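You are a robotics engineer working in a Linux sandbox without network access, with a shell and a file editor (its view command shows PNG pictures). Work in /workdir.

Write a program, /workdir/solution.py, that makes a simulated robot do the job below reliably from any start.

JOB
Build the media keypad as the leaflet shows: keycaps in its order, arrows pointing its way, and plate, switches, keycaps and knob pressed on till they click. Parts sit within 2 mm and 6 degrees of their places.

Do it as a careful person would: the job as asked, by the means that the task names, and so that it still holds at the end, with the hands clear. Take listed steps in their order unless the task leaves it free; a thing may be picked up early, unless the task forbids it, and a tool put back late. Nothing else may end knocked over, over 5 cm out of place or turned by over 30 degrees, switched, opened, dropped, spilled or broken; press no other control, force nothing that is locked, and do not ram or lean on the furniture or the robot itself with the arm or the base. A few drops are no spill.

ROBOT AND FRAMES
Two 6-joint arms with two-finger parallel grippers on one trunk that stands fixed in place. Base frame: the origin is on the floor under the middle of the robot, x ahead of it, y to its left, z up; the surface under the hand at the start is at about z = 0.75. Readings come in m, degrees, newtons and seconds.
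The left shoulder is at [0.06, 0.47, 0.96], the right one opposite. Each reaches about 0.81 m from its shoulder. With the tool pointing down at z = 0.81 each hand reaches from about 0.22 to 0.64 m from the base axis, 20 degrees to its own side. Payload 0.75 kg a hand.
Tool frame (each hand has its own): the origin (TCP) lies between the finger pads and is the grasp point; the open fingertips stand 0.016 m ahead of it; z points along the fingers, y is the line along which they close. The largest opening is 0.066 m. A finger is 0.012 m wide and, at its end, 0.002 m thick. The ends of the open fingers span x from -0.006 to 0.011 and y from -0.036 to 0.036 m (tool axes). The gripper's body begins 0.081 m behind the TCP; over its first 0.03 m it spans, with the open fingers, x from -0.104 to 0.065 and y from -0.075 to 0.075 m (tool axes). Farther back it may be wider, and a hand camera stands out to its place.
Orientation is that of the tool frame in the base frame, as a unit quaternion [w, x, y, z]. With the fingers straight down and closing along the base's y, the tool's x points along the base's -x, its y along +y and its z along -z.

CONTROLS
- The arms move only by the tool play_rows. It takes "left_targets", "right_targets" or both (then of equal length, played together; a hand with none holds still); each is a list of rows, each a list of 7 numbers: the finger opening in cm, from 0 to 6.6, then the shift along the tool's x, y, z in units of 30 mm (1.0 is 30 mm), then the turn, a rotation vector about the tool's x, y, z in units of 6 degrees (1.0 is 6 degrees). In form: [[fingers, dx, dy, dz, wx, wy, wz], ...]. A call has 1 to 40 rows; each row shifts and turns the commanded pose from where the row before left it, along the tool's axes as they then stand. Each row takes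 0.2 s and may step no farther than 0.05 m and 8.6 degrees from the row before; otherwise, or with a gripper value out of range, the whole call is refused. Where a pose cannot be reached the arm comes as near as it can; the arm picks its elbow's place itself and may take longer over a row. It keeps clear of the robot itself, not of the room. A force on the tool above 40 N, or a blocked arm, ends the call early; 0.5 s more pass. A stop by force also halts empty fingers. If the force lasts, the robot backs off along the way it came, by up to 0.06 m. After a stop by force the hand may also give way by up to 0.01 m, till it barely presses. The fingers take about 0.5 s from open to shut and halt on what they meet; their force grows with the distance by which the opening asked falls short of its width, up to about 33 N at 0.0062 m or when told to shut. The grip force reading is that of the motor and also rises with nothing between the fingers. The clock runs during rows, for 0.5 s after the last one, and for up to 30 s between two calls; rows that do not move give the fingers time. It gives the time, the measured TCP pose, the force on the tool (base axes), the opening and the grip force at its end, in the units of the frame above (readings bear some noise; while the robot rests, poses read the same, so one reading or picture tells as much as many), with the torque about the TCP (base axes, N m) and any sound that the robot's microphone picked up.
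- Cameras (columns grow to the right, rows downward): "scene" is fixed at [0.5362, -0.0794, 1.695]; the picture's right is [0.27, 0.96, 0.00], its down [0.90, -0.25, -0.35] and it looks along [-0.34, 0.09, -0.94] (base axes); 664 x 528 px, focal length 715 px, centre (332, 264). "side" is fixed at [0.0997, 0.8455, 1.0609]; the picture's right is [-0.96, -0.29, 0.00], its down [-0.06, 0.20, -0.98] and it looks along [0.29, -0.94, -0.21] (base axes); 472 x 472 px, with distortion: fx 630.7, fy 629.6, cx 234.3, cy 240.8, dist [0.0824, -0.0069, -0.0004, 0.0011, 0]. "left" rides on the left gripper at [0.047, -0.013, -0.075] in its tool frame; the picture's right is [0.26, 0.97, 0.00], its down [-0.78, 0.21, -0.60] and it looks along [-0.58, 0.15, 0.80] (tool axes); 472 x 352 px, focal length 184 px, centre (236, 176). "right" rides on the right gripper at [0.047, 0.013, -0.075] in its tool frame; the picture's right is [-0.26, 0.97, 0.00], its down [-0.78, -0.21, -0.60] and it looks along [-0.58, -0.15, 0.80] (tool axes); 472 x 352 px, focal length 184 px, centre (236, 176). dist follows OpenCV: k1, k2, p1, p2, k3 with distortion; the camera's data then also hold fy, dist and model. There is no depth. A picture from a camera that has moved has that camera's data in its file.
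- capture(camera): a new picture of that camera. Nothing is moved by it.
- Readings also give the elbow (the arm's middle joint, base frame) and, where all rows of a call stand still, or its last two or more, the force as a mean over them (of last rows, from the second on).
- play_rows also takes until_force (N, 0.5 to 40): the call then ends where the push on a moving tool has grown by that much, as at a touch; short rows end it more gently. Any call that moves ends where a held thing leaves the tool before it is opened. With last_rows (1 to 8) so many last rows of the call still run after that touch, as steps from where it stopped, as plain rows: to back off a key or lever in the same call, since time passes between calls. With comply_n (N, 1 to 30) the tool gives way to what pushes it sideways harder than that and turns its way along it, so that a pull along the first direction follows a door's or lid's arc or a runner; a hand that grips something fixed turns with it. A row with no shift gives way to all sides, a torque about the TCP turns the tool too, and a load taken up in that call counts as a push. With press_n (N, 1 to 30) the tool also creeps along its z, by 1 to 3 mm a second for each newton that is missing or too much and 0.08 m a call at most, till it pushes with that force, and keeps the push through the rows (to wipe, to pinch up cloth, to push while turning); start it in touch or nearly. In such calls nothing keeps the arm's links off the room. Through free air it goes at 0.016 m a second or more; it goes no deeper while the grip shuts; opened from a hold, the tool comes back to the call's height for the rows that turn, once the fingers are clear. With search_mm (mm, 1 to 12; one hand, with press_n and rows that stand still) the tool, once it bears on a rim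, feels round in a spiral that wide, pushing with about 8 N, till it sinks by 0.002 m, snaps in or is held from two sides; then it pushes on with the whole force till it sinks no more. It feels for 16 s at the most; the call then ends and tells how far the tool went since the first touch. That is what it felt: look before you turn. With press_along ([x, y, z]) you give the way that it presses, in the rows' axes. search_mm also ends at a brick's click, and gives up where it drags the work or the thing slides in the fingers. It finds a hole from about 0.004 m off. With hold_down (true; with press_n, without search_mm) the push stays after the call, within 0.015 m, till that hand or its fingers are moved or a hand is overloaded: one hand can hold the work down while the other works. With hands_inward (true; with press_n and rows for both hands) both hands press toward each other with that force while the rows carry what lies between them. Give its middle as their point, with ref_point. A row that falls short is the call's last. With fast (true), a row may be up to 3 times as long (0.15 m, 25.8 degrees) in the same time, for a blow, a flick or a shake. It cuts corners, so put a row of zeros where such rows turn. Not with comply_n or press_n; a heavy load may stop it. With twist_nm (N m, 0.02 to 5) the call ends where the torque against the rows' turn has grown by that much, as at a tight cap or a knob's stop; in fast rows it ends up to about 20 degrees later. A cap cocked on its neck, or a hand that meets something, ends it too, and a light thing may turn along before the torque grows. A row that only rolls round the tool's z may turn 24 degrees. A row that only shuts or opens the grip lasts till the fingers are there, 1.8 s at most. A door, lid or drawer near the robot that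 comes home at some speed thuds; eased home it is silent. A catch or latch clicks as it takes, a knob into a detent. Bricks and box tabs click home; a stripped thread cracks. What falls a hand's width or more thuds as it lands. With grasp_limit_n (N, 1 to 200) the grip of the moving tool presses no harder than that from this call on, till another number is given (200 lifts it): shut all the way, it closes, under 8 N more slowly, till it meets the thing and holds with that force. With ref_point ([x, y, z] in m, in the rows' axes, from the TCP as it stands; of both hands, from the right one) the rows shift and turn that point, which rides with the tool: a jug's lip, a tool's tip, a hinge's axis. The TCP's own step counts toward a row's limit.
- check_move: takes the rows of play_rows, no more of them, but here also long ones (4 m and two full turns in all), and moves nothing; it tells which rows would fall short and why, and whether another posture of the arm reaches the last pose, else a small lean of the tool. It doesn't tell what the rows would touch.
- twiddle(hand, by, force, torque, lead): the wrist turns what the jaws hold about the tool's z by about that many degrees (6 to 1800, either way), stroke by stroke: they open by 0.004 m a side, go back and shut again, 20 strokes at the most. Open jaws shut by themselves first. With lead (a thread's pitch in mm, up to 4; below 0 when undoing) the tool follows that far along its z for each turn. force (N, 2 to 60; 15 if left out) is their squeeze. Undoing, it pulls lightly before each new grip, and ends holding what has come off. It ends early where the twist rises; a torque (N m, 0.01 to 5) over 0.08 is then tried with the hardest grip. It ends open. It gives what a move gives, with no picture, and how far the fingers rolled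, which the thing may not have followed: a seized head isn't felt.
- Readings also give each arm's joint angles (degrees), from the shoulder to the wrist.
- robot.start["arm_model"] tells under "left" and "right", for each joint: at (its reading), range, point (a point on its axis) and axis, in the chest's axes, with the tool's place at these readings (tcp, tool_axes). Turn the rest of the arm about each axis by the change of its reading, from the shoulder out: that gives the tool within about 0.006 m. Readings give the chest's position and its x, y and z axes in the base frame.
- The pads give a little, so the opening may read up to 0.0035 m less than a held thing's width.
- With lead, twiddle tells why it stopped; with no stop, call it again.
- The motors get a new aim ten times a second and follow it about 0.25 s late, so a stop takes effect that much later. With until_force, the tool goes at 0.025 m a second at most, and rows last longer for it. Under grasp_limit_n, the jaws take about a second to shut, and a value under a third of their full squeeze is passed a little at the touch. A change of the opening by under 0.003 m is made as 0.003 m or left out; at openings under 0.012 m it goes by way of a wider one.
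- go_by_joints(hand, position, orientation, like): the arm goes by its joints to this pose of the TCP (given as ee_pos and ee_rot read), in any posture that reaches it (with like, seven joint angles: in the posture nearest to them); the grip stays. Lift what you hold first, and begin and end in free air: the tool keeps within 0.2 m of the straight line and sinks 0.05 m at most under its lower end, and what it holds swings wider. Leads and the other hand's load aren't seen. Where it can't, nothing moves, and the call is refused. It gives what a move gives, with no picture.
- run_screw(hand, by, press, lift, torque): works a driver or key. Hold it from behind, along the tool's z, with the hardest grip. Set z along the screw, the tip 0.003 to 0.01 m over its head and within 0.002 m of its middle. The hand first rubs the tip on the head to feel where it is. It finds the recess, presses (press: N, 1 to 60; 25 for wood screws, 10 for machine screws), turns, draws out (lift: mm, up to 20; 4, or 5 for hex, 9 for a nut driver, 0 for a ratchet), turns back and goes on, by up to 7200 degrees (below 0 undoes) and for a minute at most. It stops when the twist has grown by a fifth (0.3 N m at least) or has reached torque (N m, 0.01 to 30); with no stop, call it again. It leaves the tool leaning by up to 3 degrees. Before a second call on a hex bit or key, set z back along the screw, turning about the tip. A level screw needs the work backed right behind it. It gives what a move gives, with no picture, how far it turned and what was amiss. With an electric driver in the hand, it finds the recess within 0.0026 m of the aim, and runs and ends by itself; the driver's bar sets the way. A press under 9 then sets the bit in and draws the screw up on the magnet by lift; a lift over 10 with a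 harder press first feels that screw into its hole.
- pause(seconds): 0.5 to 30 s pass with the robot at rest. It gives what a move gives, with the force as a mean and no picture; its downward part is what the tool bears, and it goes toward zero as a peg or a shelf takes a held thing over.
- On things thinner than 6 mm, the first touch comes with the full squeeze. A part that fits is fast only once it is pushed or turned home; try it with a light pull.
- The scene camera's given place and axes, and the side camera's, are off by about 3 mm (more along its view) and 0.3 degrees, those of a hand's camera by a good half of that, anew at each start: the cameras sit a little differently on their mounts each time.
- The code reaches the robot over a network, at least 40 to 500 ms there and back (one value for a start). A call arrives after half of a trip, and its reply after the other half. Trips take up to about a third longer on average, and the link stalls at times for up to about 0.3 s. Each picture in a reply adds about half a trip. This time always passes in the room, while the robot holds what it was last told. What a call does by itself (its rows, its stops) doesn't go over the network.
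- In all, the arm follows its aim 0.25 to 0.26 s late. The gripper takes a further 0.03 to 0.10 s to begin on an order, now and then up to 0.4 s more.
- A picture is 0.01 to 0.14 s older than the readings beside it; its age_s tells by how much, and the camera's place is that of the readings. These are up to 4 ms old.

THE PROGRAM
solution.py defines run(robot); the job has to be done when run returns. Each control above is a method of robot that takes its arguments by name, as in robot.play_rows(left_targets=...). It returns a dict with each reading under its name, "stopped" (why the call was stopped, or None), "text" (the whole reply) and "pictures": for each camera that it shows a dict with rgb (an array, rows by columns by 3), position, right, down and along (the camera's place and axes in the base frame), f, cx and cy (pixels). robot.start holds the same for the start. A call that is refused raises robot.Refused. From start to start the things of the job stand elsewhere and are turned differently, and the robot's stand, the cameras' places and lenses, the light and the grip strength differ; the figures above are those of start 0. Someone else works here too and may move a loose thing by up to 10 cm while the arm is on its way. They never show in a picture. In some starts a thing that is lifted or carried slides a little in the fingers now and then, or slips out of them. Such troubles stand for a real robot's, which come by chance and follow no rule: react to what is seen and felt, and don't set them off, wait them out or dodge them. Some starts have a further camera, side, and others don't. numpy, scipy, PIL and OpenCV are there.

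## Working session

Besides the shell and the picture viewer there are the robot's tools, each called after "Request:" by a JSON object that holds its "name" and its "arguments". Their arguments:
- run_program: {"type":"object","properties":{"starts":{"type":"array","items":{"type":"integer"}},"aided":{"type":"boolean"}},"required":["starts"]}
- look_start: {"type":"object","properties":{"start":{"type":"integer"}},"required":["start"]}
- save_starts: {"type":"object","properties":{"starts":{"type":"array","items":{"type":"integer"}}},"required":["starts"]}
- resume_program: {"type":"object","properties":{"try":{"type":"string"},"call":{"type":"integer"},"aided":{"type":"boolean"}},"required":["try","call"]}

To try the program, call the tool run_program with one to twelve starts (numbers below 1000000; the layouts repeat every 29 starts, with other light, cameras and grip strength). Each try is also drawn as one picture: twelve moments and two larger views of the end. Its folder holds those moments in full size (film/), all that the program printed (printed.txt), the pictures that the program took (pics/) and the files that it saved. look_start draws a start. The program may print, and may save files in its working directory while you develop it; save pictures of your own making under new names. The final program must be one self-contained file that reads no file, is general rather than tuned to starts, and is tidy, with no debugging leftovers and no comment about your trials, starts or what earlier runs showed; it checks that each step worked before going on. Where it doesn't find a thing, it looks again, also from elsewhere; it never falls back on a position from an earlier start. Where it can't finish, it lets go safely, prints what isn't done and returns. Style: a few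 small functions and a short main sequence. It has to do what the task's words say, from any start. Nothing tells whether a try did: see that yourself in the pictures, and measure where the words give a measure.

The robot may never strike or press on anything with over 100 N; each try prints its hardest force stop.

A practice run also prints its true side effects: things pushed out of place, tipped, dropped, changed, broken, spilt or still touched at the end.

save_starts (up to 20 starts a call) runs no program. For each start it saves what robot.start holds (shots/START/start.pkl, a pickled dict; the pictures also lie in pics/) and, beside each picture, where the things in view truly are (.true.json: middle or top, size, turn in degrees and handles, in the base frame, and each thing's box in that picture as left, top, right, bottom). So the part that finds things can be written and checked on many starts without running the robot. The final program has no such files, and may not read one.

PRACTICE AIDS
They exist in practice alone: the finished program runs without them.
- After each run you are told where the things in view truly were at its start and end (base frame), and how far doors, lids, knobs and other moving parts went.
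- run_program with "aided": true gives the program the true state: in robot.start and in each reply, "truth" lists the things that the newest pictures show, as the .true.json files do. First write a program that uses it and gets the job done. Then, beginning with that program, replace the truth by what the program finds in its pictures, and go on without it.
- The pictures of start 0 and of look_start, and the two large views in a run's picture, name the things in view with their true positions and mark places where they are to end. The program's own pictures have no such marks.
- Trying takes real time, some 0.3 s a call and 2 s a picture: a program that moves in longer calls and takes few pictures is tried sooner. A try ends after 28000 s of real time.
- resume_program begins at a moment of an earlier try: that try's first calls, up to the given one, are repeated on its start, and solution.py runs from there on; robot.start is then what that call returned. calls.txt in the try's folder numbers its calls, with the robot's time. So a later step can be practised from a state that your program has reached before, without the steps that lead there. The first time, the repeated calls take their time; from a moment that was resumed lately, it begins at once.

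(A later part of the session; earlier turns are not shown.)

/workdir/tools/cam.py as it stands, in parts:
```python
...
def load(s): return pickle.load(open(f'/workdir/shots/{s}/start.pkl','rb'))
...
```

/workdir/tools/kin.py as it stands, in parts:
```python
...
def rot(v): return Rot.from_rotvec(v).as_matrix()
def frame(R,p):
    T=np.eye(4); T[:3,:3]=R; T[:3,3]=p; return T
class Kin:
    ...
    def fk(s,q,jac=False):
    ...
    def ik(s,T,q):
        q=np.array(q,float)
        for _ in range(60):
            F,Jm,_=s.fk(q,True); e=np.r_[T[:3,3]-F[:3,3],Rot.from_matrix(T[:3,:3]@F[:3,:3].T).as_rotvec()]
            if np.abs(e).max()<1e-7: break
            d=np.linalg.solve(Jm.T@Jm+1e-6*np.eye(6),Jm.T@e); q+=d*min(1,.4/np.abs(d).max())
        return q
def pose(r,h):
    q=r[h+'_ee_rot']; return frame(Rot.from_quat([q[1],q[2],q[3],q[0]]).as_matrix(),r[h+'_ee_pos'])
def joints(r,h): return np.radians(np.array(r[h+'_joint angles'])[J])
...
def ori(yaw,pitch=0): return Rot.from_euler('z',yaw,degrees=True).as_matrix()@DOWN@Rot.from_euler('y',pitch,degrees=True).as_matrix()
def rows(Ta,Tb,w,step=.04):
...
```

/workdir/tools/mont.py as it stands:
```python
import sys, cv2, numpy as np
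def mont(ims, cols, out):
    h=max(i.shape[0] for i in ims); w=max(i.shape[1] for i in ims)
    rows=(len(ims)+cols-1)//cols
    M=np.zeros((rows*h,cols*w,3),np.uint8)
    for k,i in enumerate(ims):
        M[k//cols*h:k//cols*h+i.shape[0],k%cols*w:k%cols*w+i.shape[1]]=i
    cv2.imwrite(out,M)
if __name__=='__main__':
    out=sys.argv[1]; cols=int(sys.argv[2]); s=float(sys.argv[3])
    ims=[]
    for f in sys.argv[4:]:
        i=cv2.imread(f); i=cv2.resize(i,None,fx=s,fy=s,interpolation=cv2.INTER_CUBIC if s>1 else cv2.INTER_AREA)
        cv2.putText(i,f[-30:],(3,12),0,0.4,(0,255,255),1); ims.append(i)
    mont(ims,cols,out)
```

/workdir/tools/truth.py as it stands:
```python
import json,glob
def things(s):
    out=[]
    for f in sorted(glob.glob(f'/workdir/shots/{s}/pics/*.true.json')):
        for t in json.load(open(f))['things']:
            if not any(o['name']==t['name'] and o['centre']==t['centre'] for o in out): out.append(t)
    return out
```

View /workdir/tmp/a.png

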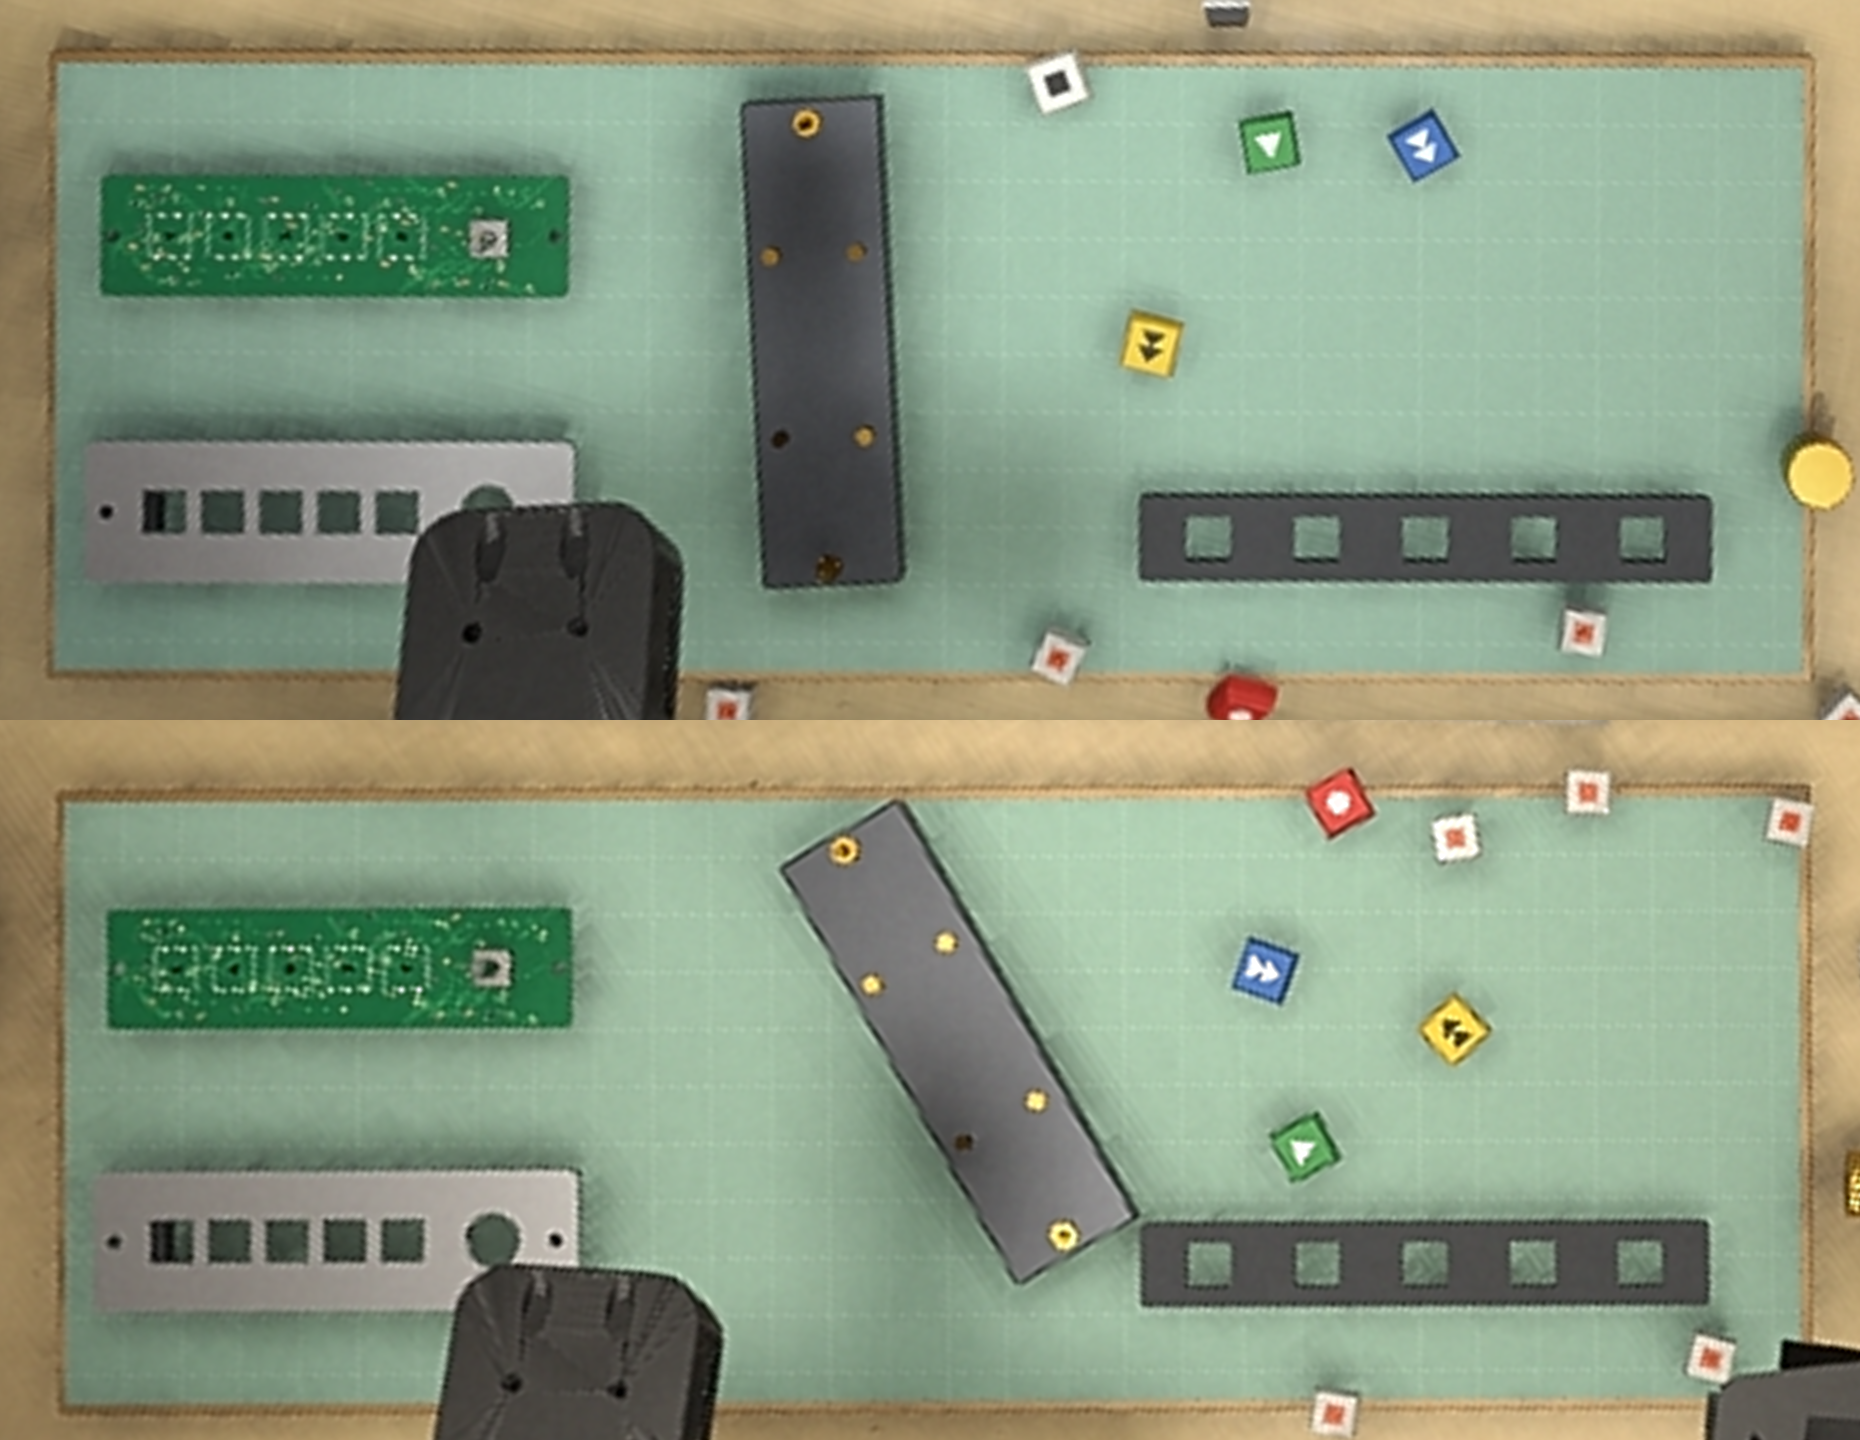

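```bash
cd /workdir; cat > solution.py <<'E'
import sys; sys.path.insert(0,'/workdir/tools')
from kin import *
import pickle
def run(robot):
    log=[]; rng=np.random.default_rng(1)
    st={h:pose(robot.start,h) for h in('left','right')}
    def go(h,T,w=.066,pic=None):
        rr=rows(st[h],T,w)
        for i in range(0,len(rr),40): r=robot.play_rows(**{h+'_targets':rr[i:i+40]})
        st[h]=T
        e=dict(h=h,cmd=T,r=r)
        if pic: e['pic']=robot.capture(camera=h)['pictures'][h]
        log.append(e); return r
    park={'right':frame(ori(0),[.25,-.42,1.0]),'left':frame(ori(0),[.25,.52,1.0])}
    for h in park: go(h,park[h])
    scene=robot.capture(camera='scene')['pictures']['scene']
    b=[t for t in robot.start['truth'] if 'circuit' in t['name']][0]['centre']; bx,by=b[0]-.045,b[1]-.195
    for h in('left','right'):
        k=Kin(robot.start,h); q=joints(log[-1]['r'],h); n=0; yaw=0
        while n<36:
            p=[bx+rng.uniform(-.05,.03),by+(rng.uniform(-.1,.25) if h=='left' else rng.uniform(-.28,-.05)),rng.uniform(.83,.92)]
            y2=yaw+rng.uniform(-70,70)
            if abs(y2)>110: continue
            T=frame(ori(y2,rng.uniform(-12,30)),p); q2=k.ik(T,q)
            if np.abs(k.fk(q2)-T).max()>1e-4 or (q2<k.lim[:,0]+.1).any() or (q2>k.lim[:,1]-.1).any() or q2[2]<.5 or abs(q2[3])>1.2 or q2[4]<.4: continue
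            q=q2; yaw=y2; n+=1; go(h,T,pic=True)
            if n%12==0:
                for d in ([0,0,.0],[0,0,.01],[0,0,-.01],[.01,0,0],[-.01,0,0],[0,.01,0],[0,-.01,0]):
                    T=T.copy(); T[:3,3]+=d; go(h,T,pic=True)
        go(h,park[h])
    pickle.dump((robot.start,log,scene),open('log.pkl','wb'))
E
```

```text
(no output)
```

Request:
{"name": "run_program", "arguments": {"starts": [0,11,12], "aided": true}}

```text
start 0: the program ran to its end; ended at 196 s after 233 calls; force stops 0; side effects: none; picture: runs/005_start0/film.png
truly, at the start (base frame, m): keypad case middle [0.351, 0.094, 0.774], turned 3.0 degrees; keypad circuit board middle [0.385, 0.255, 0.779], turned -90.0 degrees; switch plate middle [0.295, 0.255, 0.771], turned -90.0 degrees; key switch middle [0.256, -0.157, 0.768], turned -98.0 degrees; key switch middle [0.247, 0.016, 0.768], turned 154.0 degrees; key switch middle [0.226, 0.127, 0.757], turned 175.0 degrees; key switch middle [0.223, -0.247, 0.757], turned 48.0 degrees; key switch middle [0.462, -0.039, 0.757], turned 90.0 degrees; keycap middle [0.415, -0.104, 0.765], turned 30.0 degrees; keycap middle [0.416, -0.053, 0.765], turned -170.0 degrees; keycap middle [0.349, -0.014, 0.765], turned 167.0 degrees; keycap middle [0.436, 0.017, 0.765], turned 20.0 degrees; keycap middle [0.229, -0.044, 0.762], turned -109.0 degrees; knurled knob middle [0.309, -0.234, 0.769], turned -143.0 degrees; project board middle [0.34, 0.06, 0.759], turned -90.0 degrees; leaflet middle [0.568, 0.06, 0.883], turned -90.0 degrees
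truly, at the end (base frame, m): keypad case middle [0.351, 0.094, 0.774], turned 3.0 degrees; keypad circuit board middle [0.385, 0.255, 0.779], turned -90.0 degrees; switch plate middle [0.295, 0.255, 0.771], turned -90.0 degrees; key switch middle [0.256, -0.157, 0.768], turned -98.0 degrees; key switch middle [0.247, 0.016, 0.768], turned 154.0 degrees; key switch middle [0.226, 0.127, 0.757], turned 175.0 degrees; key switch middle [0.223, -0.247, 0.757], turned 48.0 degrees; key switch middle [0.462, -0.039, 0.757], turned 90.0 degrees; keycap middle [0.415, -0.104, 0.765], turned 30.0 degrees; keycap middle [0.416, -0.053, 0.765], turned -170.0 degrees; keycap middle [0.349, -0.014, 0.765], turned 167.0 degrees; keycap middle [0.436, 0.017, 0.765], turned 20.0 degrees; keycap middle [0.229, -0.044, 0.762], turned -109.0 degrees; knurled knob middle [0.309, -0.234, 0.769], turned -143.0 degrees; ruler middle [0.25, 0.538, 0.751], turned -91.0 degrees; steel parts dish middle [0.388, 0.449, 0.771], turned 1.0 degrees

start 11: the program ran to its end; ended at 172 s after 233 calls; force stops 0; side effects: none; picture: runs/005_start11/film.png
truly, at the start (base frame, m): keypad case middle [0.395, 0.11, 0.774], turned -90.0 degrees; keypad circuit board middle [0.385, 0.305, 0.779], turned -90.0 degrees; switch plate middle [0.295, 0.305, 0.771], turned -90.0 degrees; key switch middle [0.381, 0.001, 0.768], turned 171.0 degrees; key switch middle [0.345, -0.117, 0.768], turned -145.0 degrees; key switch middle [0.376, -0.158, 0.768], turned 86.0 degrees; key switch middle [0.237, -0.083, 0.768], turned 12.0 degrees; key switch middle [0.28, -0.198, 0.758], turned 12.0 degrees; keycap middle [0.307, 0.051, 0.765], turned -9.0 degrees; keycap middle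 [0.443, 0.02, 0.765], turned 129.0 degrees; keycap middle [0.461, 0.087, 0.754], turned -179.0 degrees; keycap middle [0.243, 0.072, 0.765], turned -136.0 degrees; keycap middle [0.328, -0.174, 0.765], turned 126.0 degrees; knurled knob middle [0.433, -0.101, 0.769], turned -124.0 degrees; project board middle [0.34, 0.11, 0.759], turned -90.0 degrees; leaflet middle [0.568, 0.11, 0.883], turned -90.0 degrees
truly, at the end (base frame, m): keypad case middle [0.395, 0.11, 0.774], turned -90.0 degrees; keypad circuit board middle [0.385, 0.305, 0.779], turned -90.0 degrees; switch plate middle [0.295, 0.305, 0.771], turned -90.0 degrees; key switch middle [0.381, 0.001, 0.768], turned 171.0 degrees; key switch middle [0.345, -0.117, 0.768], turned -145.0 degrees; key switch middle [0.376, -0.158, 0.768], turned 86.0 degrees; key switch middle [0.237, -0.083, 0.768], turned 12.0 degrees; key switch middle [0.28, -0.198, 0.758], turned 12.0 degrees; keycap middle [0.307, 0.051, 0.765], turned -9.0 degrees; keycap middle [0.443, 0.02, 0.765], turned 129.0 degrees; keycap middle [0.461, 0.087, 0.754], turned -179.0 degrees; keycap middle [0.243, 0.072, 0.765], turned -136.0 degrees; keycap middle [0.328, -0.174, 0.765], turned 126.0 degrees; knurled knob middle [0.433, -0.101, 0.769], turned -124.0 degrees; ruler middle [0.248, 0.588, 0.751], turned -91.0 degrees; steel parts dish middle [0.371, 0.501, 0.771], turned -1.0 degrees

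start 12: the program ran to its end; ended at 185 s after 233 calls; force stops 0; side effects: none; picture: runs/005_start12/film.png
truly, at the start (base frame, m): keypad case middle [0.445, 0.11, 0.774], turned -90.0 degrees; keypad circuit board middle [0.435, 0.305, 0.779], turned -90.0 degrees; switch plate middle [0.345, 0.305, 0.771], turned -90.0 degrees; key switch middle [0.372, -0.022, 0.768], turned -100.0 degrees; key switch middle [0.371, -0.141, 0.768], turned 45.0 degrees; key switch middle [0.446, -0.178, 0.768], turned 33.0 degrees; key switch middle [0.488, -0.099, 0.768], turned -137.0 degrees; key switch middle [0.379, 0.039, 0.768], turned -69.0 degrees; keycap middle [0.397, 0.074, 0.765], turned -73.0 degrees; keycap middle [0.511, 0.037, 0.754], turned 91.0 degrees; keycap middle [0.316, -0.164, 0.765], turned -2.0 degrees; keycap middle [0.461, 0.001, 0.765], turned -90.0 degrees; keycap middle [0.31, 0.083, 0.765], turned -105.0 degrees; knurled knob middle [0.265, -0.082, 0.76], turned 73.0 degrees; project board middle [0.39, 0.11, 0.759], turned -90.0 degrees; leaflet middle [0.618, 0.11, 0.883], turned -90.0 degrees
truly, at the end (base frame, m): keypad case middle [0.445, 0.11, 0.774], turned -90.0 degrees; keypad circuit board middle [0.435, 0.305, 0.779], turned -90.0 degrees; switch plate middle [0.345, 0.305, 0.771], turned -90.0 degrees; key switch middle [0.372, -0.022, 0.768], turned -100.0 degrees; key switch middle [0.371, -0.141, 0.768], turned 45.0 degrees; key switch middle [0.446, -0.178, 0.768], turned 33.0 degrees; key switch middle [0.488, -0.099, 0.768], turned -137.0 degrees; key switch middle [0.379, 0.039, 0.768], turned -69.0 degrees; keycap middle [0.397, 0.074, 0.765], turned -73.0 degrees; keycap middle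 [0.511, 0.037, 0.754], turned 91.0 degrees; keycap middle [0.316, -0.164, 0.765], turned -2.0 degrees; keycap middle [0.461, 0.001, 0.765], turned -90.0 degrees; keycap middle [0.31, 0.083, 0.765], turned -105.0 degrees; knurled knob middle [0.265, -0.082, 0.76], turned 73.0 degrees; ruler middle [0.301, 0.602, 0.751], turned -93.0 degrees; steel parts dish middle [0.423, 0.497, 0.771], turned -3.0 degrees
```

```bash
cd /workdir; cat > tools/edge.py <<'E'
import numpy as np, cv2, pickle
from kin import *
def camT(p): return frame(Rot.from_matrix(np.array([p['right'],p['down'],p['along']]).T).as_matrix(),p['position'])
def planar(x,y,z,yaw): return frame(rot([0,0,np.radians(yaw)]),[x,y,z])
def app(T,X): return X@T[:3,:3].T+T[:3,3]
def pj(p,Xc): return np.stack([p['cx']+p['f']*Xc[...,0]/Xc[...,2],p['cy']+p['f']*Xc[...,1]/Xc[...,2]],-1)
def seg(a,b,n,trim=.1):
    a,b=np.array(a,float),np.array(b,float); t=np.linspace(trim,1-trim,n)[:,None]; d=(b-a)/np.linalg.norm(b-a)
    return np.hstack([a+t*(b-a),np.tile(d,(n,1))])
def rectangle(cx,cy,lx,ly,z,nx,ny,trim=.12):
    c=[(cx-lx/2,cy-ly/2,z),(cx+lx/2,cy-ly/2,z),(cx+lx/2,cy+ly/2,z),(cx-lx/2,cy+ly/2,z)]
    return np.vstack([seg(c[i],c[(i+1)%4],(nx,ny)[i%2],trim) for i in range(4)])
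def circle(cx,cy,r,z,n):
    a=np.arange(n)*2*np.pi/n; return np.stack([cx+r*np.cos(a),cy+r*np.sin(a),z+0*a,-np.sin(a),np.cos(a),0*a],1)
def sample(img,uv):
    uv=uv.astype(np.float32)-.5; sh=uv.shape[:-1]; uv=uv.reshape(sh[0],-1,2)
    return cv2.remap(img,uv[...,0],uv[...,1],cv2.INTER_LINEAR,borderMode=cv2.BORDER_REPLICATE).reshape(sh+img.shape[2:])
def delta(x,c=np.zeros(3)):
    R=rot(x[3:]); return frame(R,c-R@c+x[:3])
def draw(p,uv,s=3,col=(0,0,255),im=None):
    if im is None: im=cv2.resize(np.ascontiguousarray(p['rgb'][...,::-1]),None,fx=s,fy=s,interpolation=cv2.INTER_CUBIC)
    for u in uv.reshape(-1,2):
        if np.isfinite(u).all() and np.abs(u).max()<3000: cv2.circle(im,(int((u[0]*s-.5)*16),int((u[1]*s-.5)*16)),14,col,-1,cv2.LINE_AA,4)
    return im
E
cat > tools/dev1.py <<'E'
from edge import *
from truth import things
P0=dict(key=-16,pitch=19.05,hole=14.4,knob=52,kr=9,pin=73,pl_l=160,pl_w=46,pl_z=13,pcb_l=154,pcb_w=40,pcb_z=9.6,mat_l=584,mat_w=204,st_x=165,st_y=-57,st_l=188,st_w=28,st_z=6,st_p=36,st_h=15,case_l=160,case_w=46,case_z=12,so_x=30,so_y=14,so_r=2.5,so_z=17)
def models(P):
    g=lambda k:P[k]
    plate=np.vstack([rectangle(0,0,g('pl_l'),g('pl_w'),g('pl_z'),40,12)]+[rectangle(g('key')+g('pitch')*i,0,g('hole'),g('hole'),g('pl_z'),5,5,.2) for i in range(-2,3)]+[circle(g('knob'),0,g('kr'),g('pl_z'),20)])
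    pcb=rectangle(0,0,g('pcb_l'),g('pcb_w'),g('pcb_z'),40,12)
    board=np.vstack([rectangle(0,0,g('mat_l'),g('mat_w'),0,120,40,.02),rectangle(g('st_x'),g('st_y'),g('st_l'),g('st_w'),g('st_z'),40,8)]+[rectangle(g('st_x')+g('st_p')*i,g('st_y'),g('st_h'),g('st_h'),g('st_z'),5,5,.2) for i in range(-2,3)])
    case=np.vstack([rectangle(0,0,g('case_l'),g('case_w'),g('case_z'),40,12)]+[circle(a*g('so_x'),b*g('so_y'),g('so_r'),g('so_z'),8) for a in(-1,1) for b in(-1,1)])
    out={'switch plate':plate,'keypad circuit board':pcb,'project board':board,'keypad case':case}
    for m in out.values(): m[:,:3]/=1000
    return out
def world(P,T):
    M=models(P); out=[]
    for t in T:
        if t['name'] in M:
            W=planar(*t['centre'][:2],.761,t['yaw']); m=M[t['name']]; out.append(np.hstack([app(W,m[:,:3]),m[:,3:]@W[:3,:3].T]))
    return np.vstack(out)
def fingers(log,h):
    v=np.array([e['pic']['rgb'].mean(2) for e in log if e['h']==h and 'pic' in e]); m=np.percentile(v,80,axis=0)<62
    m[:100]=False
    return cv2.dilate(m.astype(np.uint8),np.ones((9,9)))>0
def geom(p,C,E):
    Ci=np.linalg.inv(C); Xc=app(Ci,E[:,:3]); Xc[:,2]=np.maximum(Xc[:,2],1e-3); uv=pj(p,Xc); t=pj(p,Xc+1e-4*E[:,3:]@Ci[:3,:3].T)-uv; t/=np.linalg.norm(t,axis=1)[:,None]+1e-12
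    return uv,t,np.stack([-t[:,1],t[:,0]],1),Xc
def valid(uv,mask,m=4):
    h,w=mask.shape; ok=(uv[:,0]>m)&(uv[:,0]<w-m)&(uv[:,1]>m)&(uv[:,1]<h-m)
    ok[ok]=~mask[uv[ok,1].astype(int),uv[ok,0].astype(int)]; return ok
def measure(img,uv,t,n,L):
    s=np.arange(-L-1,L+1.01,.5); g=uv[:,None,None]+s[None,:,None,None]*n[:,None,None]+np.array([-1,0,1])[None,None,:,None]*t[:,None,None]
    pr=sample(img,g).mean(2); d=np.linalg.norm(pr[:,2:]-pr[:,:-2],axis=2); s=s[1:-1]
    pk=np.zeros_like(d); c=d[:,1:-1]; pk[:,1:-1]=np.where((c>=d[:,2:])&(c>=d[:,:-2]),c,0)
    i=np.argmax(np.minimum(pk,.5)*np.exp(-.5*(s/(L*.6))**2),1).clip(1,len(s)-2); r=np.arange(len(i)); a,b,c=d[r,i-1],d[r,i],d[r,i+1]
    return s[i]+.5*np.clip(.5*(a-c)/(a-2*b+c-1e-9),-1,1),pk[r,i]
def prep(p): return cv2.GaussianBlur(np.log(p['rgb'].astype(np.float32)+15),(0,0),.6)
def fit(p,C,E,mask,Ls=(6,4,3,3,2,2,1.5),img=None):
    img=prep(p) if img is None else img
    for L in Ls:
        uv,t,n,Xc=geom(p,C,E); ok=valid(uv,mask); 
        if ok.sum()<20: return C,0,0
        e=E[ok]; uv,t,n=uv[ok],t[ok],n[ok]; off,st=measure(img,uv,t,n,L); w0=np.minimum(st/.2,1)**2
        Jm=np.stack([((pj(p,app(np.linalg.inv(C@delta(d*1e-5)),e[:,:3]))-uv)*n).sum(1)/1e-5 for d in np.eye(6)],1)
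        x=np.zeros(6)
        for _ in range(5):
            r=off-Jm@x; w=w0/(1+(r/(L/4))**2)**2; x=np.linalg.solve(Jm.T@(w[:,None]*Jm)+np.diag([1e4]*3+[100]*3),Jm.T@(w*off))
        C=C@delta(x)
    return C,(w0*(np.abs(r)<.6)).sum(),ok.sum()
def coarse(p,C,E,mask,tcp,R=7):
    img=cv2.GaussianBlur(prep(p),(0,0),2); gx=cv2.Sobel(img,-1,1,0)/8; gy=cv2.Sobel(img,-1,0,1)/8
    S=np.stack([(gx*gx).sum(2),(gx*gy).sum(2),(gy*gy).sum(2)],2); S[mask]=0; res=[]
    e=E[::3]
    for a in np.arange(-R,R+.1,1.4):
      for b in np.arange(-R,R+.1,1.4):
        for c in np.arange(-R,R+.1,2.8):
            C2=C@delta(np.r_[0,0,0,np.radians([a,b,c])]); uv,t,n,_=geom(p,C2,e); ok=valid(uv,mask); n=n[ok]; s=S[uv[ok,1].astype(int),uv[ok,0].astype(int)]
            v=np.sqrt(np.maximum(s[:,0]*n[:,0]**2+2*s[:,1]*n[:,0]*n[:,1]+s[:,2]*n[:,1]**2,0)); res.append((np.minimum(v,.08).sum()/(ok.sum()+20),C2))
    res.sort(key=lambda r:-r[0]); return [r[1] for r in res[:8]]
if __name__=='__main__':
    import sys
    s=int(sys.argv[1]); start,log,scene=pickle.load(open(f'/workdir/runs/005_start{s}/log.pkl','rb')); E=world(P0,things(s)); out=[]
    for h in('left','right'):
        mask=fingers(log,h)
        for i,e in enumerate(log):
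            if e['h']!=h or 'pic' not in e: continue
            p=e['pic']; C=camT(p); T=pose(e['r'],h)
            best=max((fit(p,c,E,mask,(8,6,4,3,3,2,2,1.5)) for c in coarse(p,C,E,mask,T[:3,3])),key=lambda r:r[1]/(r[2]+30))
            D=best[0]@np.linalg.inv(C); out.append((i,best))
            if i%8==0: print(h,i,np.round((app(D,T[:3,3])-T[:3,3])*1000,1),np.round(np.degrees(Rot.from_matrix(D[:3,:3]).as_rotvec()),1),int(best[1]),best[2])
    pickle.dump(out,open(f'/workdir/tmp/fit{s}.pkl','wb'))
E
cd tools; time python3 dev1.py 0
```

```text
left 8 [-1.4 -0.5  3. ] [-0.1  0.6  4.4] 268 324
left 16 [-2.8  1.3  3.5] [-0.9  0.2  4.5] 305 350
left 24 [-1.5  0.8  2.6] [-1.7  1.2  4.6] 284 337
left 32 [-4.   4.1  2.1] [-1.4  0.   4.5] 317 507
left 40 [-4.9  1.1  1.2] [-0.8 -1.4  3.3] 352 460
left 48 [-0.9  2.1  1.2] [-1.4  0.6  4.5] 315 397
left 56 [-1.4  2.   1.9] [-0.6  0.7  4.5] 305 394
right 64 [-4.5  4.5  2.4] [ 1.1 -0.2 -1.2] 260 386
right 72 [-8.7  4.2  2.6] [ 1.7 -0.3 -0.7] 219 294
right 80 [-12.    2.7  -3.2] [ 0.6 -0.9 -0.4] 219 315
right 88 [-8.8  3.6  2.1] [ 1.6 -1.  -0.7] 189 266
right 96 [-5.5  3.1 -0.8] [ 2.2 -1.3 -1.3] 167 217
right 104 [-9.2  4.8  2. ] [ 1.3 -1.2 -0.8] 202 292
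right 112 [-2.4  3.4  1.6] [ 0.9 -0.8 -1.3] 207 263
real	0m22.325s
user	0m22.047s
sys	0m0.428s
```

```bash
cd /workdir/tools; python3 dev1.py 11 >/dev/null & cd /workdir/tools; python3 dev1.py 12 > /dev/null; wait; cat > dev2.py <<'E'
from dev1 import *
data=[]
for s in (0,11,12):
    start,log,scene=pickle.load(open(f'/workdir/runs/005_start{s}/log.pkl','rb')); F=pickle.load(open(f'/workdir/tmp/fit{s}.pkl','rb')); M={h:fingers(log,h) for h in('left','right')}
    for i,b in F:
        e=log[i]
        if b[1]>.5*b[2] and b[1]>100: data.append(dict(s=s,i=i,p=e['pic'],C=b[0],mask=M[e['h']],img=prep(e['pic'])))
print(len(data))
P=dict(P0); keys=[k for k in P if k not in('pl_l','pcb_l','case_l','pin')]; TH={s:things(s) for s in(0,11,12)}
for it in range(7):
    W={s:world(P,TH[s]) for s in TH}; dW={s:[world({**P,k:P[k]+.01},TH[s]) for k in keys] for s in TH}
    H=np.eye(len(keys))*1; g=np.zeros(len(keys)); tot=0
    for d in data:
        p=d['p']; E=W[d['s']]; C,a,b=fit(p,d['C'],E,d['mask'],(2,1.5),d['img']); d['C']=C; tot+=a
        uv,t,n,_=geom(p,C,E); ok=valid(uv,d['mask']); uv,t,n=uv[ok],t[ok],n[ok]; off,st=measure(d['img'],uv,t,n,2); w=np.minimum(st/.2,1)**2/(1+(off/.6)**2)**2
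        A=np.stack([((pj(p,app(np.linalg.inv(C@delta(x*1e-5)),E[ok,:3]))-uv)*n).sum(1)/1e-5 for x in np.eye(6)],1)
        B=np.stack([((pj(p,app(np.linalg.inv(C),e[ok,:3]))-uv)*n).sum(1)/.01 for e in dW[d['s']]],1)
        B=B-A@np.linalg.solve(A.T@(w[:,None]*A),A.T@(w[:,None]*B)); H+=B.T@(w[:,None]*B); g+=B.T@(w*off)
    x=np.linalg.solve(H,g)
    for k,v in zip(keys,x): P[k]+=1.5*v
    print(int(tot))
print({k:round(float(v),2) for k,v in P.items()})
pickle.dump((P,[(d['s'],d['i'],d['C']) for d in data]),open('/workdir/tmp/ba.pkl','wb'))
from mont import mont
ims=[]
for d in (data[3],data[9],data[20],data[70]):
    uv,t,n,_=geom(d['p'],d['C'],W[d['s']]); ims.append(draw(d['p'],uv[valid(uv,d['mask'])],2))
mont(ims,2,'/workdir/tmp/a.png')
E
time python3 dev2.py
```

```text
331
86670
90399
92190
94121
96195
96694
96866
{'key': -16.0, 'pitch': 19.05, 'hole': 14.05, 'knob': 51.87, 'kr': 8.86, 'pin': 73.0, 'pl_l': 160.0, 'pl_w': 46.21, 'pl_z': 13.18, 'pcb_l': 154.0, 'pcb_w': 40.1, 'pcb_z': 9.4, 'mat_l': 582.09, 'mat_w': 202.0, 'st_x': 165.09, 'st_y': -55.02, 'st_l': 189.98, 'st_w': 28.14, 'st_z': 5.66, 'st_p': 35.98, 'st_h': 14.56, 'case_l': 160.0, 'case_w': 45.03, 'case_z': 13.5, 'so_x': 30.03, 'so_y': 14.02, 'so_r': 2.49, 'so_z': 18.97}
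real	0m14.609s
user	0m13.975s
sys	0m0.795s
```

View /workdir/tmp/a.png

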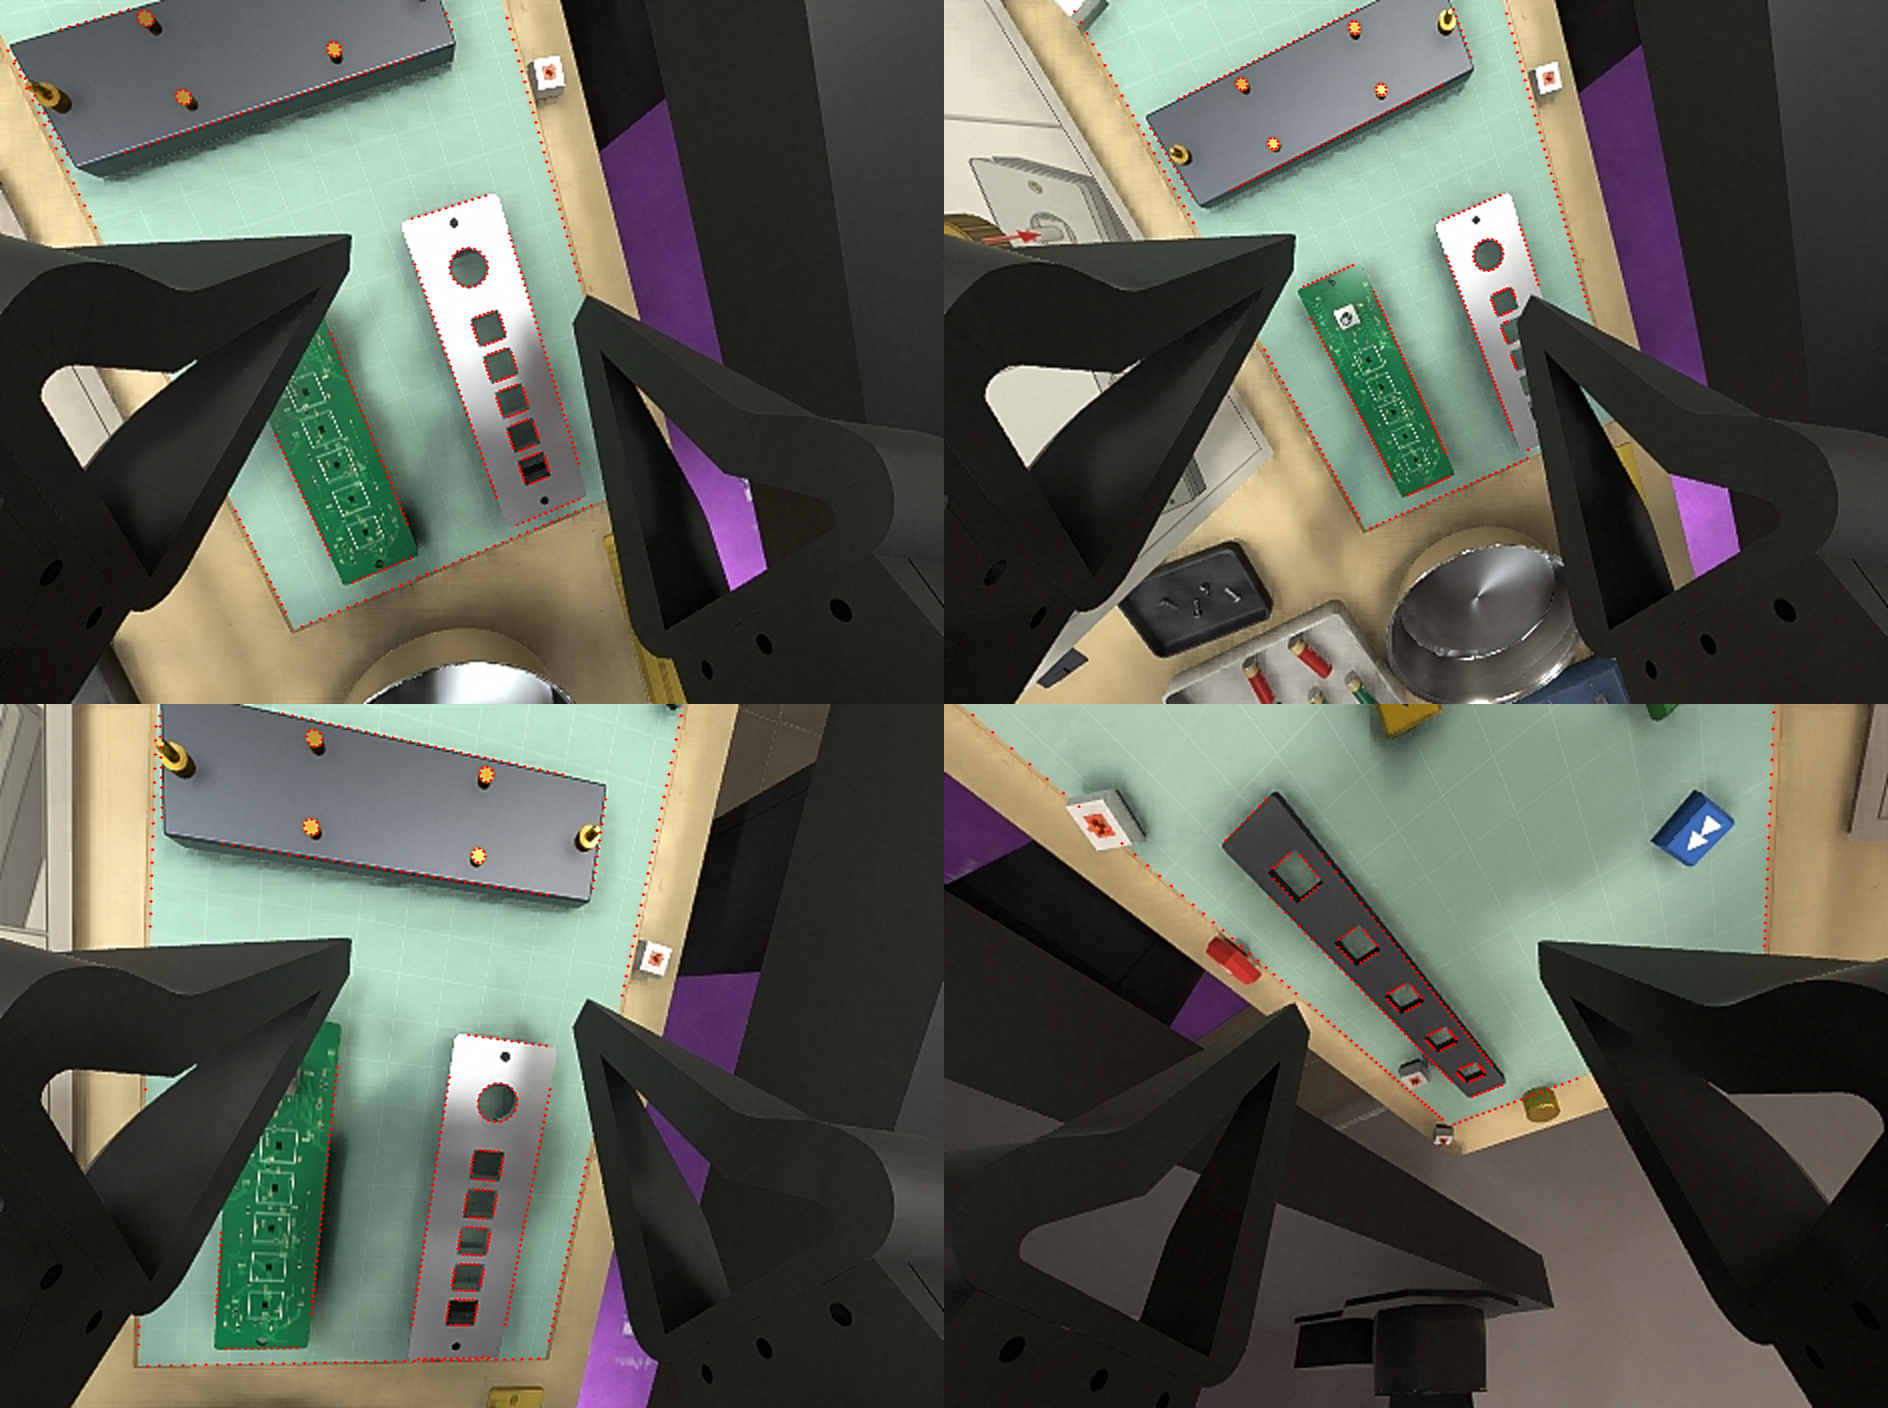

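```bash
cd /workdir/tools; cat > dev3.py <<'E'
from dev1 import *
from scipy.optimize import least_squares
np.set_printoptions(precision=2,suppress=True,linewidth=170)
P,D=pickle.load(open('/workdir/tmp/ba.pkl','rb'))
def err(A,B,c): 
    Dm=A@np.linalg.inv(B); return np.r_[(app(Dm,c)-c)*1000,np.degrees(Rot.from_matrix(Dm[:3,:3]).as_rotvec())]
def grav(k,q):
    T,Jm,Pj=k.fk(q,True); A=Jm[3:].T
    coms=[(Pj[1]+Pj[2])/2,(Pj[2]+Pj[3])/2,(Pj[3]+Pj[4])/2,(Pj[4]+Pj[5])/2,app(T,np.array([-.01,0,-.11]))]; m=[.8,.35,.41,.11,.7]
    tau=np.zeros(6)
    for l,(c,mm) in enumerate(zip(coms,m)):
        for j in range(l+2): tau[j]+=A[j]@np.cross(c-Pj[j],[0,0,-9.81*mm])
    return tau
for s in (0,11,12):
    start,log,scene=pickle.load(open(f'/workdir/runs/005_start{s}/log.pkl','rb'))
    for h in('left','right'):
        k=Kin(start,h); rows_=[]; qs={}; last=None; sg=np.zeros(6); S={}
        for i,e in enumerate(log):
            if e['h']==h:
                q=k.ik(pose(e['r'],h),joints(e['r'],h)); qs[i]=q; S[i]=np.degrees(k.ik(e['cmd'],q)-q)
        for ss,i,C in D:
            if ss==s and log[i]['h']==h: rows_.append((qs[i],C,grav(k,qs[i]),S[i],i))
        M=np.linalg.inv(pose(log[rows_[0][4]]['r'],h))@camT(log[rows_[0][4]]['pic'])
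        def res(x,mode):
            out=[]
            for q,C,g,sg,i in rows_:
                dq=x[:6].copy()
                if mode>0: dq+=x[12:18]*g
                if mode>1: dq+=x[18:24]*np.tanh(sg/.1)
                T=k.fk(q+np.radians(dq)); out.append(err(C,T@M@delta(np.r_[x[6:9]/1000,np.radians(x[9:12])]),T[:3,3]))
            return np.array(out)
        for mode in(0,1,2):
            r=least_squares(lambda x:np.r_[(res(x,mode)*[1,1,1,3,3,3]).ravel(),x[:6]*.1,x[6:9]*.3,x[9:12]*3,x[12:]*.3],np.zeros(24),loss='soft_l1',f_scale=.7)
            print(s,h,mode,'mad',1.48*np.median(np.abs(res(r.x,mode)),axis=0),'off',r.x[:6],'mount',r.x[6:12],*(['sag',r.x[12:18]] if mode>0 else []),*(['bl',r.x[18:]] if mode>1 else []))
E
time python3 dev3.py
```

```text
0 left 0 mad [0.48 0.34 0.28 0.12 0.11 0.09] off [-0.62 -0.36  0.46  1.63 -0.34  2.7 ] mount [ 2.38  1.84 -1.76  0.04  0.14  0.07]
0 left 1 mad [0.43 0.37 0.26 0.1  0.12 0.09] off [-0.61 -0.4   0.16  1.62 -0.4   2.7 ] mount [ 2.39  1.97 -1.84  0.03  0.16  0.08] sag [ 0.    0.01  0.11 -0.37 -0.32  0.05]
0 left 2 mad [0.34 0.36 0.27 0.11 0.12 0.09] off [-0.62 -0.44  0.12  1.71 -0.38  2.69] mount [ 2.41  1.88 -1.76  0.04  0.17  0.09] sag [-0.    0.01  0.12 -0.26 -0.33  0.03] bl [ 0.01 -0.    0.02  0.11  0.    0.  ]
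0 right 0 mad [0.58 0.35 0.7  0.26 0.41 0.09] off [-0.12 -0.57  0.28  1.67 -0.56 -0.08] mount [-0.19 -1.98  1.32  0.06 -0.1  -0.07]
0 right 1 mad [0.64 0.47 0.99 0.3  0.47 0.09] off [-0.15 -0.14  0.26  1.71 -0.48 -0.13] mount [-0.33 -1.86  1.12  0.08 -0.06 -0.04] sag [ 0.   -0.05 -0.02  0.06  0.1  -0.06]
0 right 2 mad [0.73 0.43 0.97 0.27 0.45 0.09] off [-0.14 -0.18  0.35  1.73 -0.45 -0.12] mount [-0.39 -1.88  1.31  0.07 -0.07 -0.05] sag [ 0.   -0.04 -0.06 -0.01  0.06 -0.07] bl [ 0.05  0.02  0.01 -0.02  0.03  0.02]
11 left 0 mad [0.42 0.26 0.28 0.1  0.09 0.07] off [-0.94 -0.08  0.11  1.81  0.42 -3.2 ] mount [-2.46 -0.55  2.37 -0.11 -0.02  0.01]
11 left 1 mad [0.26 0.24 0.25 0.07 0.09 0.05] off [-0.92 -0.1  -0.41  1.8   0.38 -3.17] mount [-2.36 -0.39  2.4  -0.11 -0.01  0.01] sag [ 0.    0.    0.18 -0.45 -0.02  0.01]
11 left 2 mad [0.23 0.3  0.23 0.08 0.08 0.05] off [-0.93 -0.14 -0.41  1.81  0.41 -3.18] mount [-2.35 -0.5   2.59 -0.11 -0.01  0.02] sag [ 0.    0.    0.18 -0.48  0.1   0.  ] bl [0.02 0.01 0.01 0.02 0.02 0.01]
11 right 0 mad [0.56 1.66 1.03 0.37 0.28 0.22] off [ 0.29 -1.03  1.86  0.93 -3.38 -1.07] mount [-1.03 -0.6  -0.04 -0.1   0.46  0.23]
11 right 1 mad [0.66 1.46 0.74 0.42 0.24 0.2 ] off [ 0.3  -0.93  0.28  1.01 -3.56 -1.13] mount [-0.69 -0.66  0.36 -0.15  0.37  0.2 ] sag [ 0.   -0.04  0.53  0.47 -0.87  0.  ]
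11 right 2 mad [0.59 1.51 0.66 0.45 0.22 0.23] off [ 0.3  -0.95  0.3   0.97 -3.58 -1.14] mount [-0.63 -0.67  0.33 -0.14  0.36  0.2 ] sag [ 0.   -0.03  0.53  0.25 -0.9  -0.01] bl [-0.01 -0.01 -0.01 -0.05  0.    0.05]
12 left 0 mad [0.25 0.24 0.42 0.12 0.13 0.06] off [ 0.52 -0.1   0.4  -1.27 -0.73 -2.48] mount [-1.01  0.18 -3.16  0.11  0.06  0.06]
12 left 1 mad [0.32 0.18 0.26 0.12 0.11 0.06] off [ 0.53 -0.39  0.42 -1.28 -0.75 -2.48] mount [-1.02  0.22 -3.18  0.1   0.07  0.06] sag [ 0.    0.04 -0.   -0.3  -0.2  -0.02]
12 left 2 mad [0.3  0.18 0.25 0.1  0.11 0.06] off [ 0.53 -0.38  0.41 -1.3  -0.75 -2.47] mount [-1.02  0.23 -3.17  0.1   0.07  0.06] sag [ 0.    0.04  0.   -0.32 -0.18 -0.02] bl [ 0.    0.    0.   -0.03  0.01 -0.  ]
12 right 0 mad [1.33 1.52 1.29 0.33 0.37 0.22] off [-0.31 -1.56  2.35  3.13 -3.24  3.13] mount [-3.13  1.25  2.78  0.   -0.02  0.01]
12 right 1 mad [1.28 1.02 0.61 0.36 0.37 0.11] off [-0.31 -3.38  2.3   3.03 -3.09  3.23] mount [-2.72 -0.04  5.16  0.11 -0.04 -0.01] sag [-0.    0.18  0.06  1.15 -0.14  0.07]
12 right 2 mad [1.32 0.89 0.55 0.35 0.35 0.13] off [-0.32 -3.49  2.41  3.08 -3.05  3.23] mount [-2.69 -0.23  5.41  0.11 -0.04 -0.01] sag [-0.    0.19  0.03  1.24 -0.05  0.08] bl [ 0.03 -0.02 -0.04  0.06 -0.02 -0.01]
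real	0m39.308s
user	0m39.385s
sys	0m0.088s
```

```bash
cd /workdir; cat > solution.py <<'E'
import sys; sys.path.insert(0,'/workdir/tools')
from kin import *
import pickle
np.set_printoptions(precision=2,suppress=True,linewidth=170)
def run(robot):
    log=[]
    st={h:pose(robot.start,h) for h in('left','right')}
    k=Kin(robot.start,'left')
    def go(h,T,w=.066,extra=0,**kw):
        r=robot.play_rows(**{h+'_targets':rows(st[h],T,w)+[[w*100,0,0,0,0,0,0]]*extra},**kw); st[h]=T
        return r
    def show(tag,r):
        P=pose(r,'left'); q=k.ik(P,joints(r,'left')); print(tag,r['time'],(P[:3,3]-T0[:3,3])*1000,np.degrees(q-q0),np.degrees(k.ik(st['left'],q)-q),r['left_wrist_force'])
    T0=frame(ori(0),[.36,.12,.85]); r=go('left',T0); q0=k.ik(T0,joints(r,'left')); show('go',r)
    for i in range(4): show('zero',go('left',T0))
    for i in range(2): show('pause',robot.pause(seconds=1))
    for i in range(2): show('zero5',go('left',T0,extra=5))
    T=T0.copy()
    for i in range(8):
        T=T.copy(); T[0,3]+=1e-6; show('tiny',go('left',T))
    for i in range(22):
        T=T.copy(); T[0,3]+=.0004; show('x%.1f'%(.4*i+.4),go('left',T))
    print(r['text'])
E
```

```text
(no output)
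```

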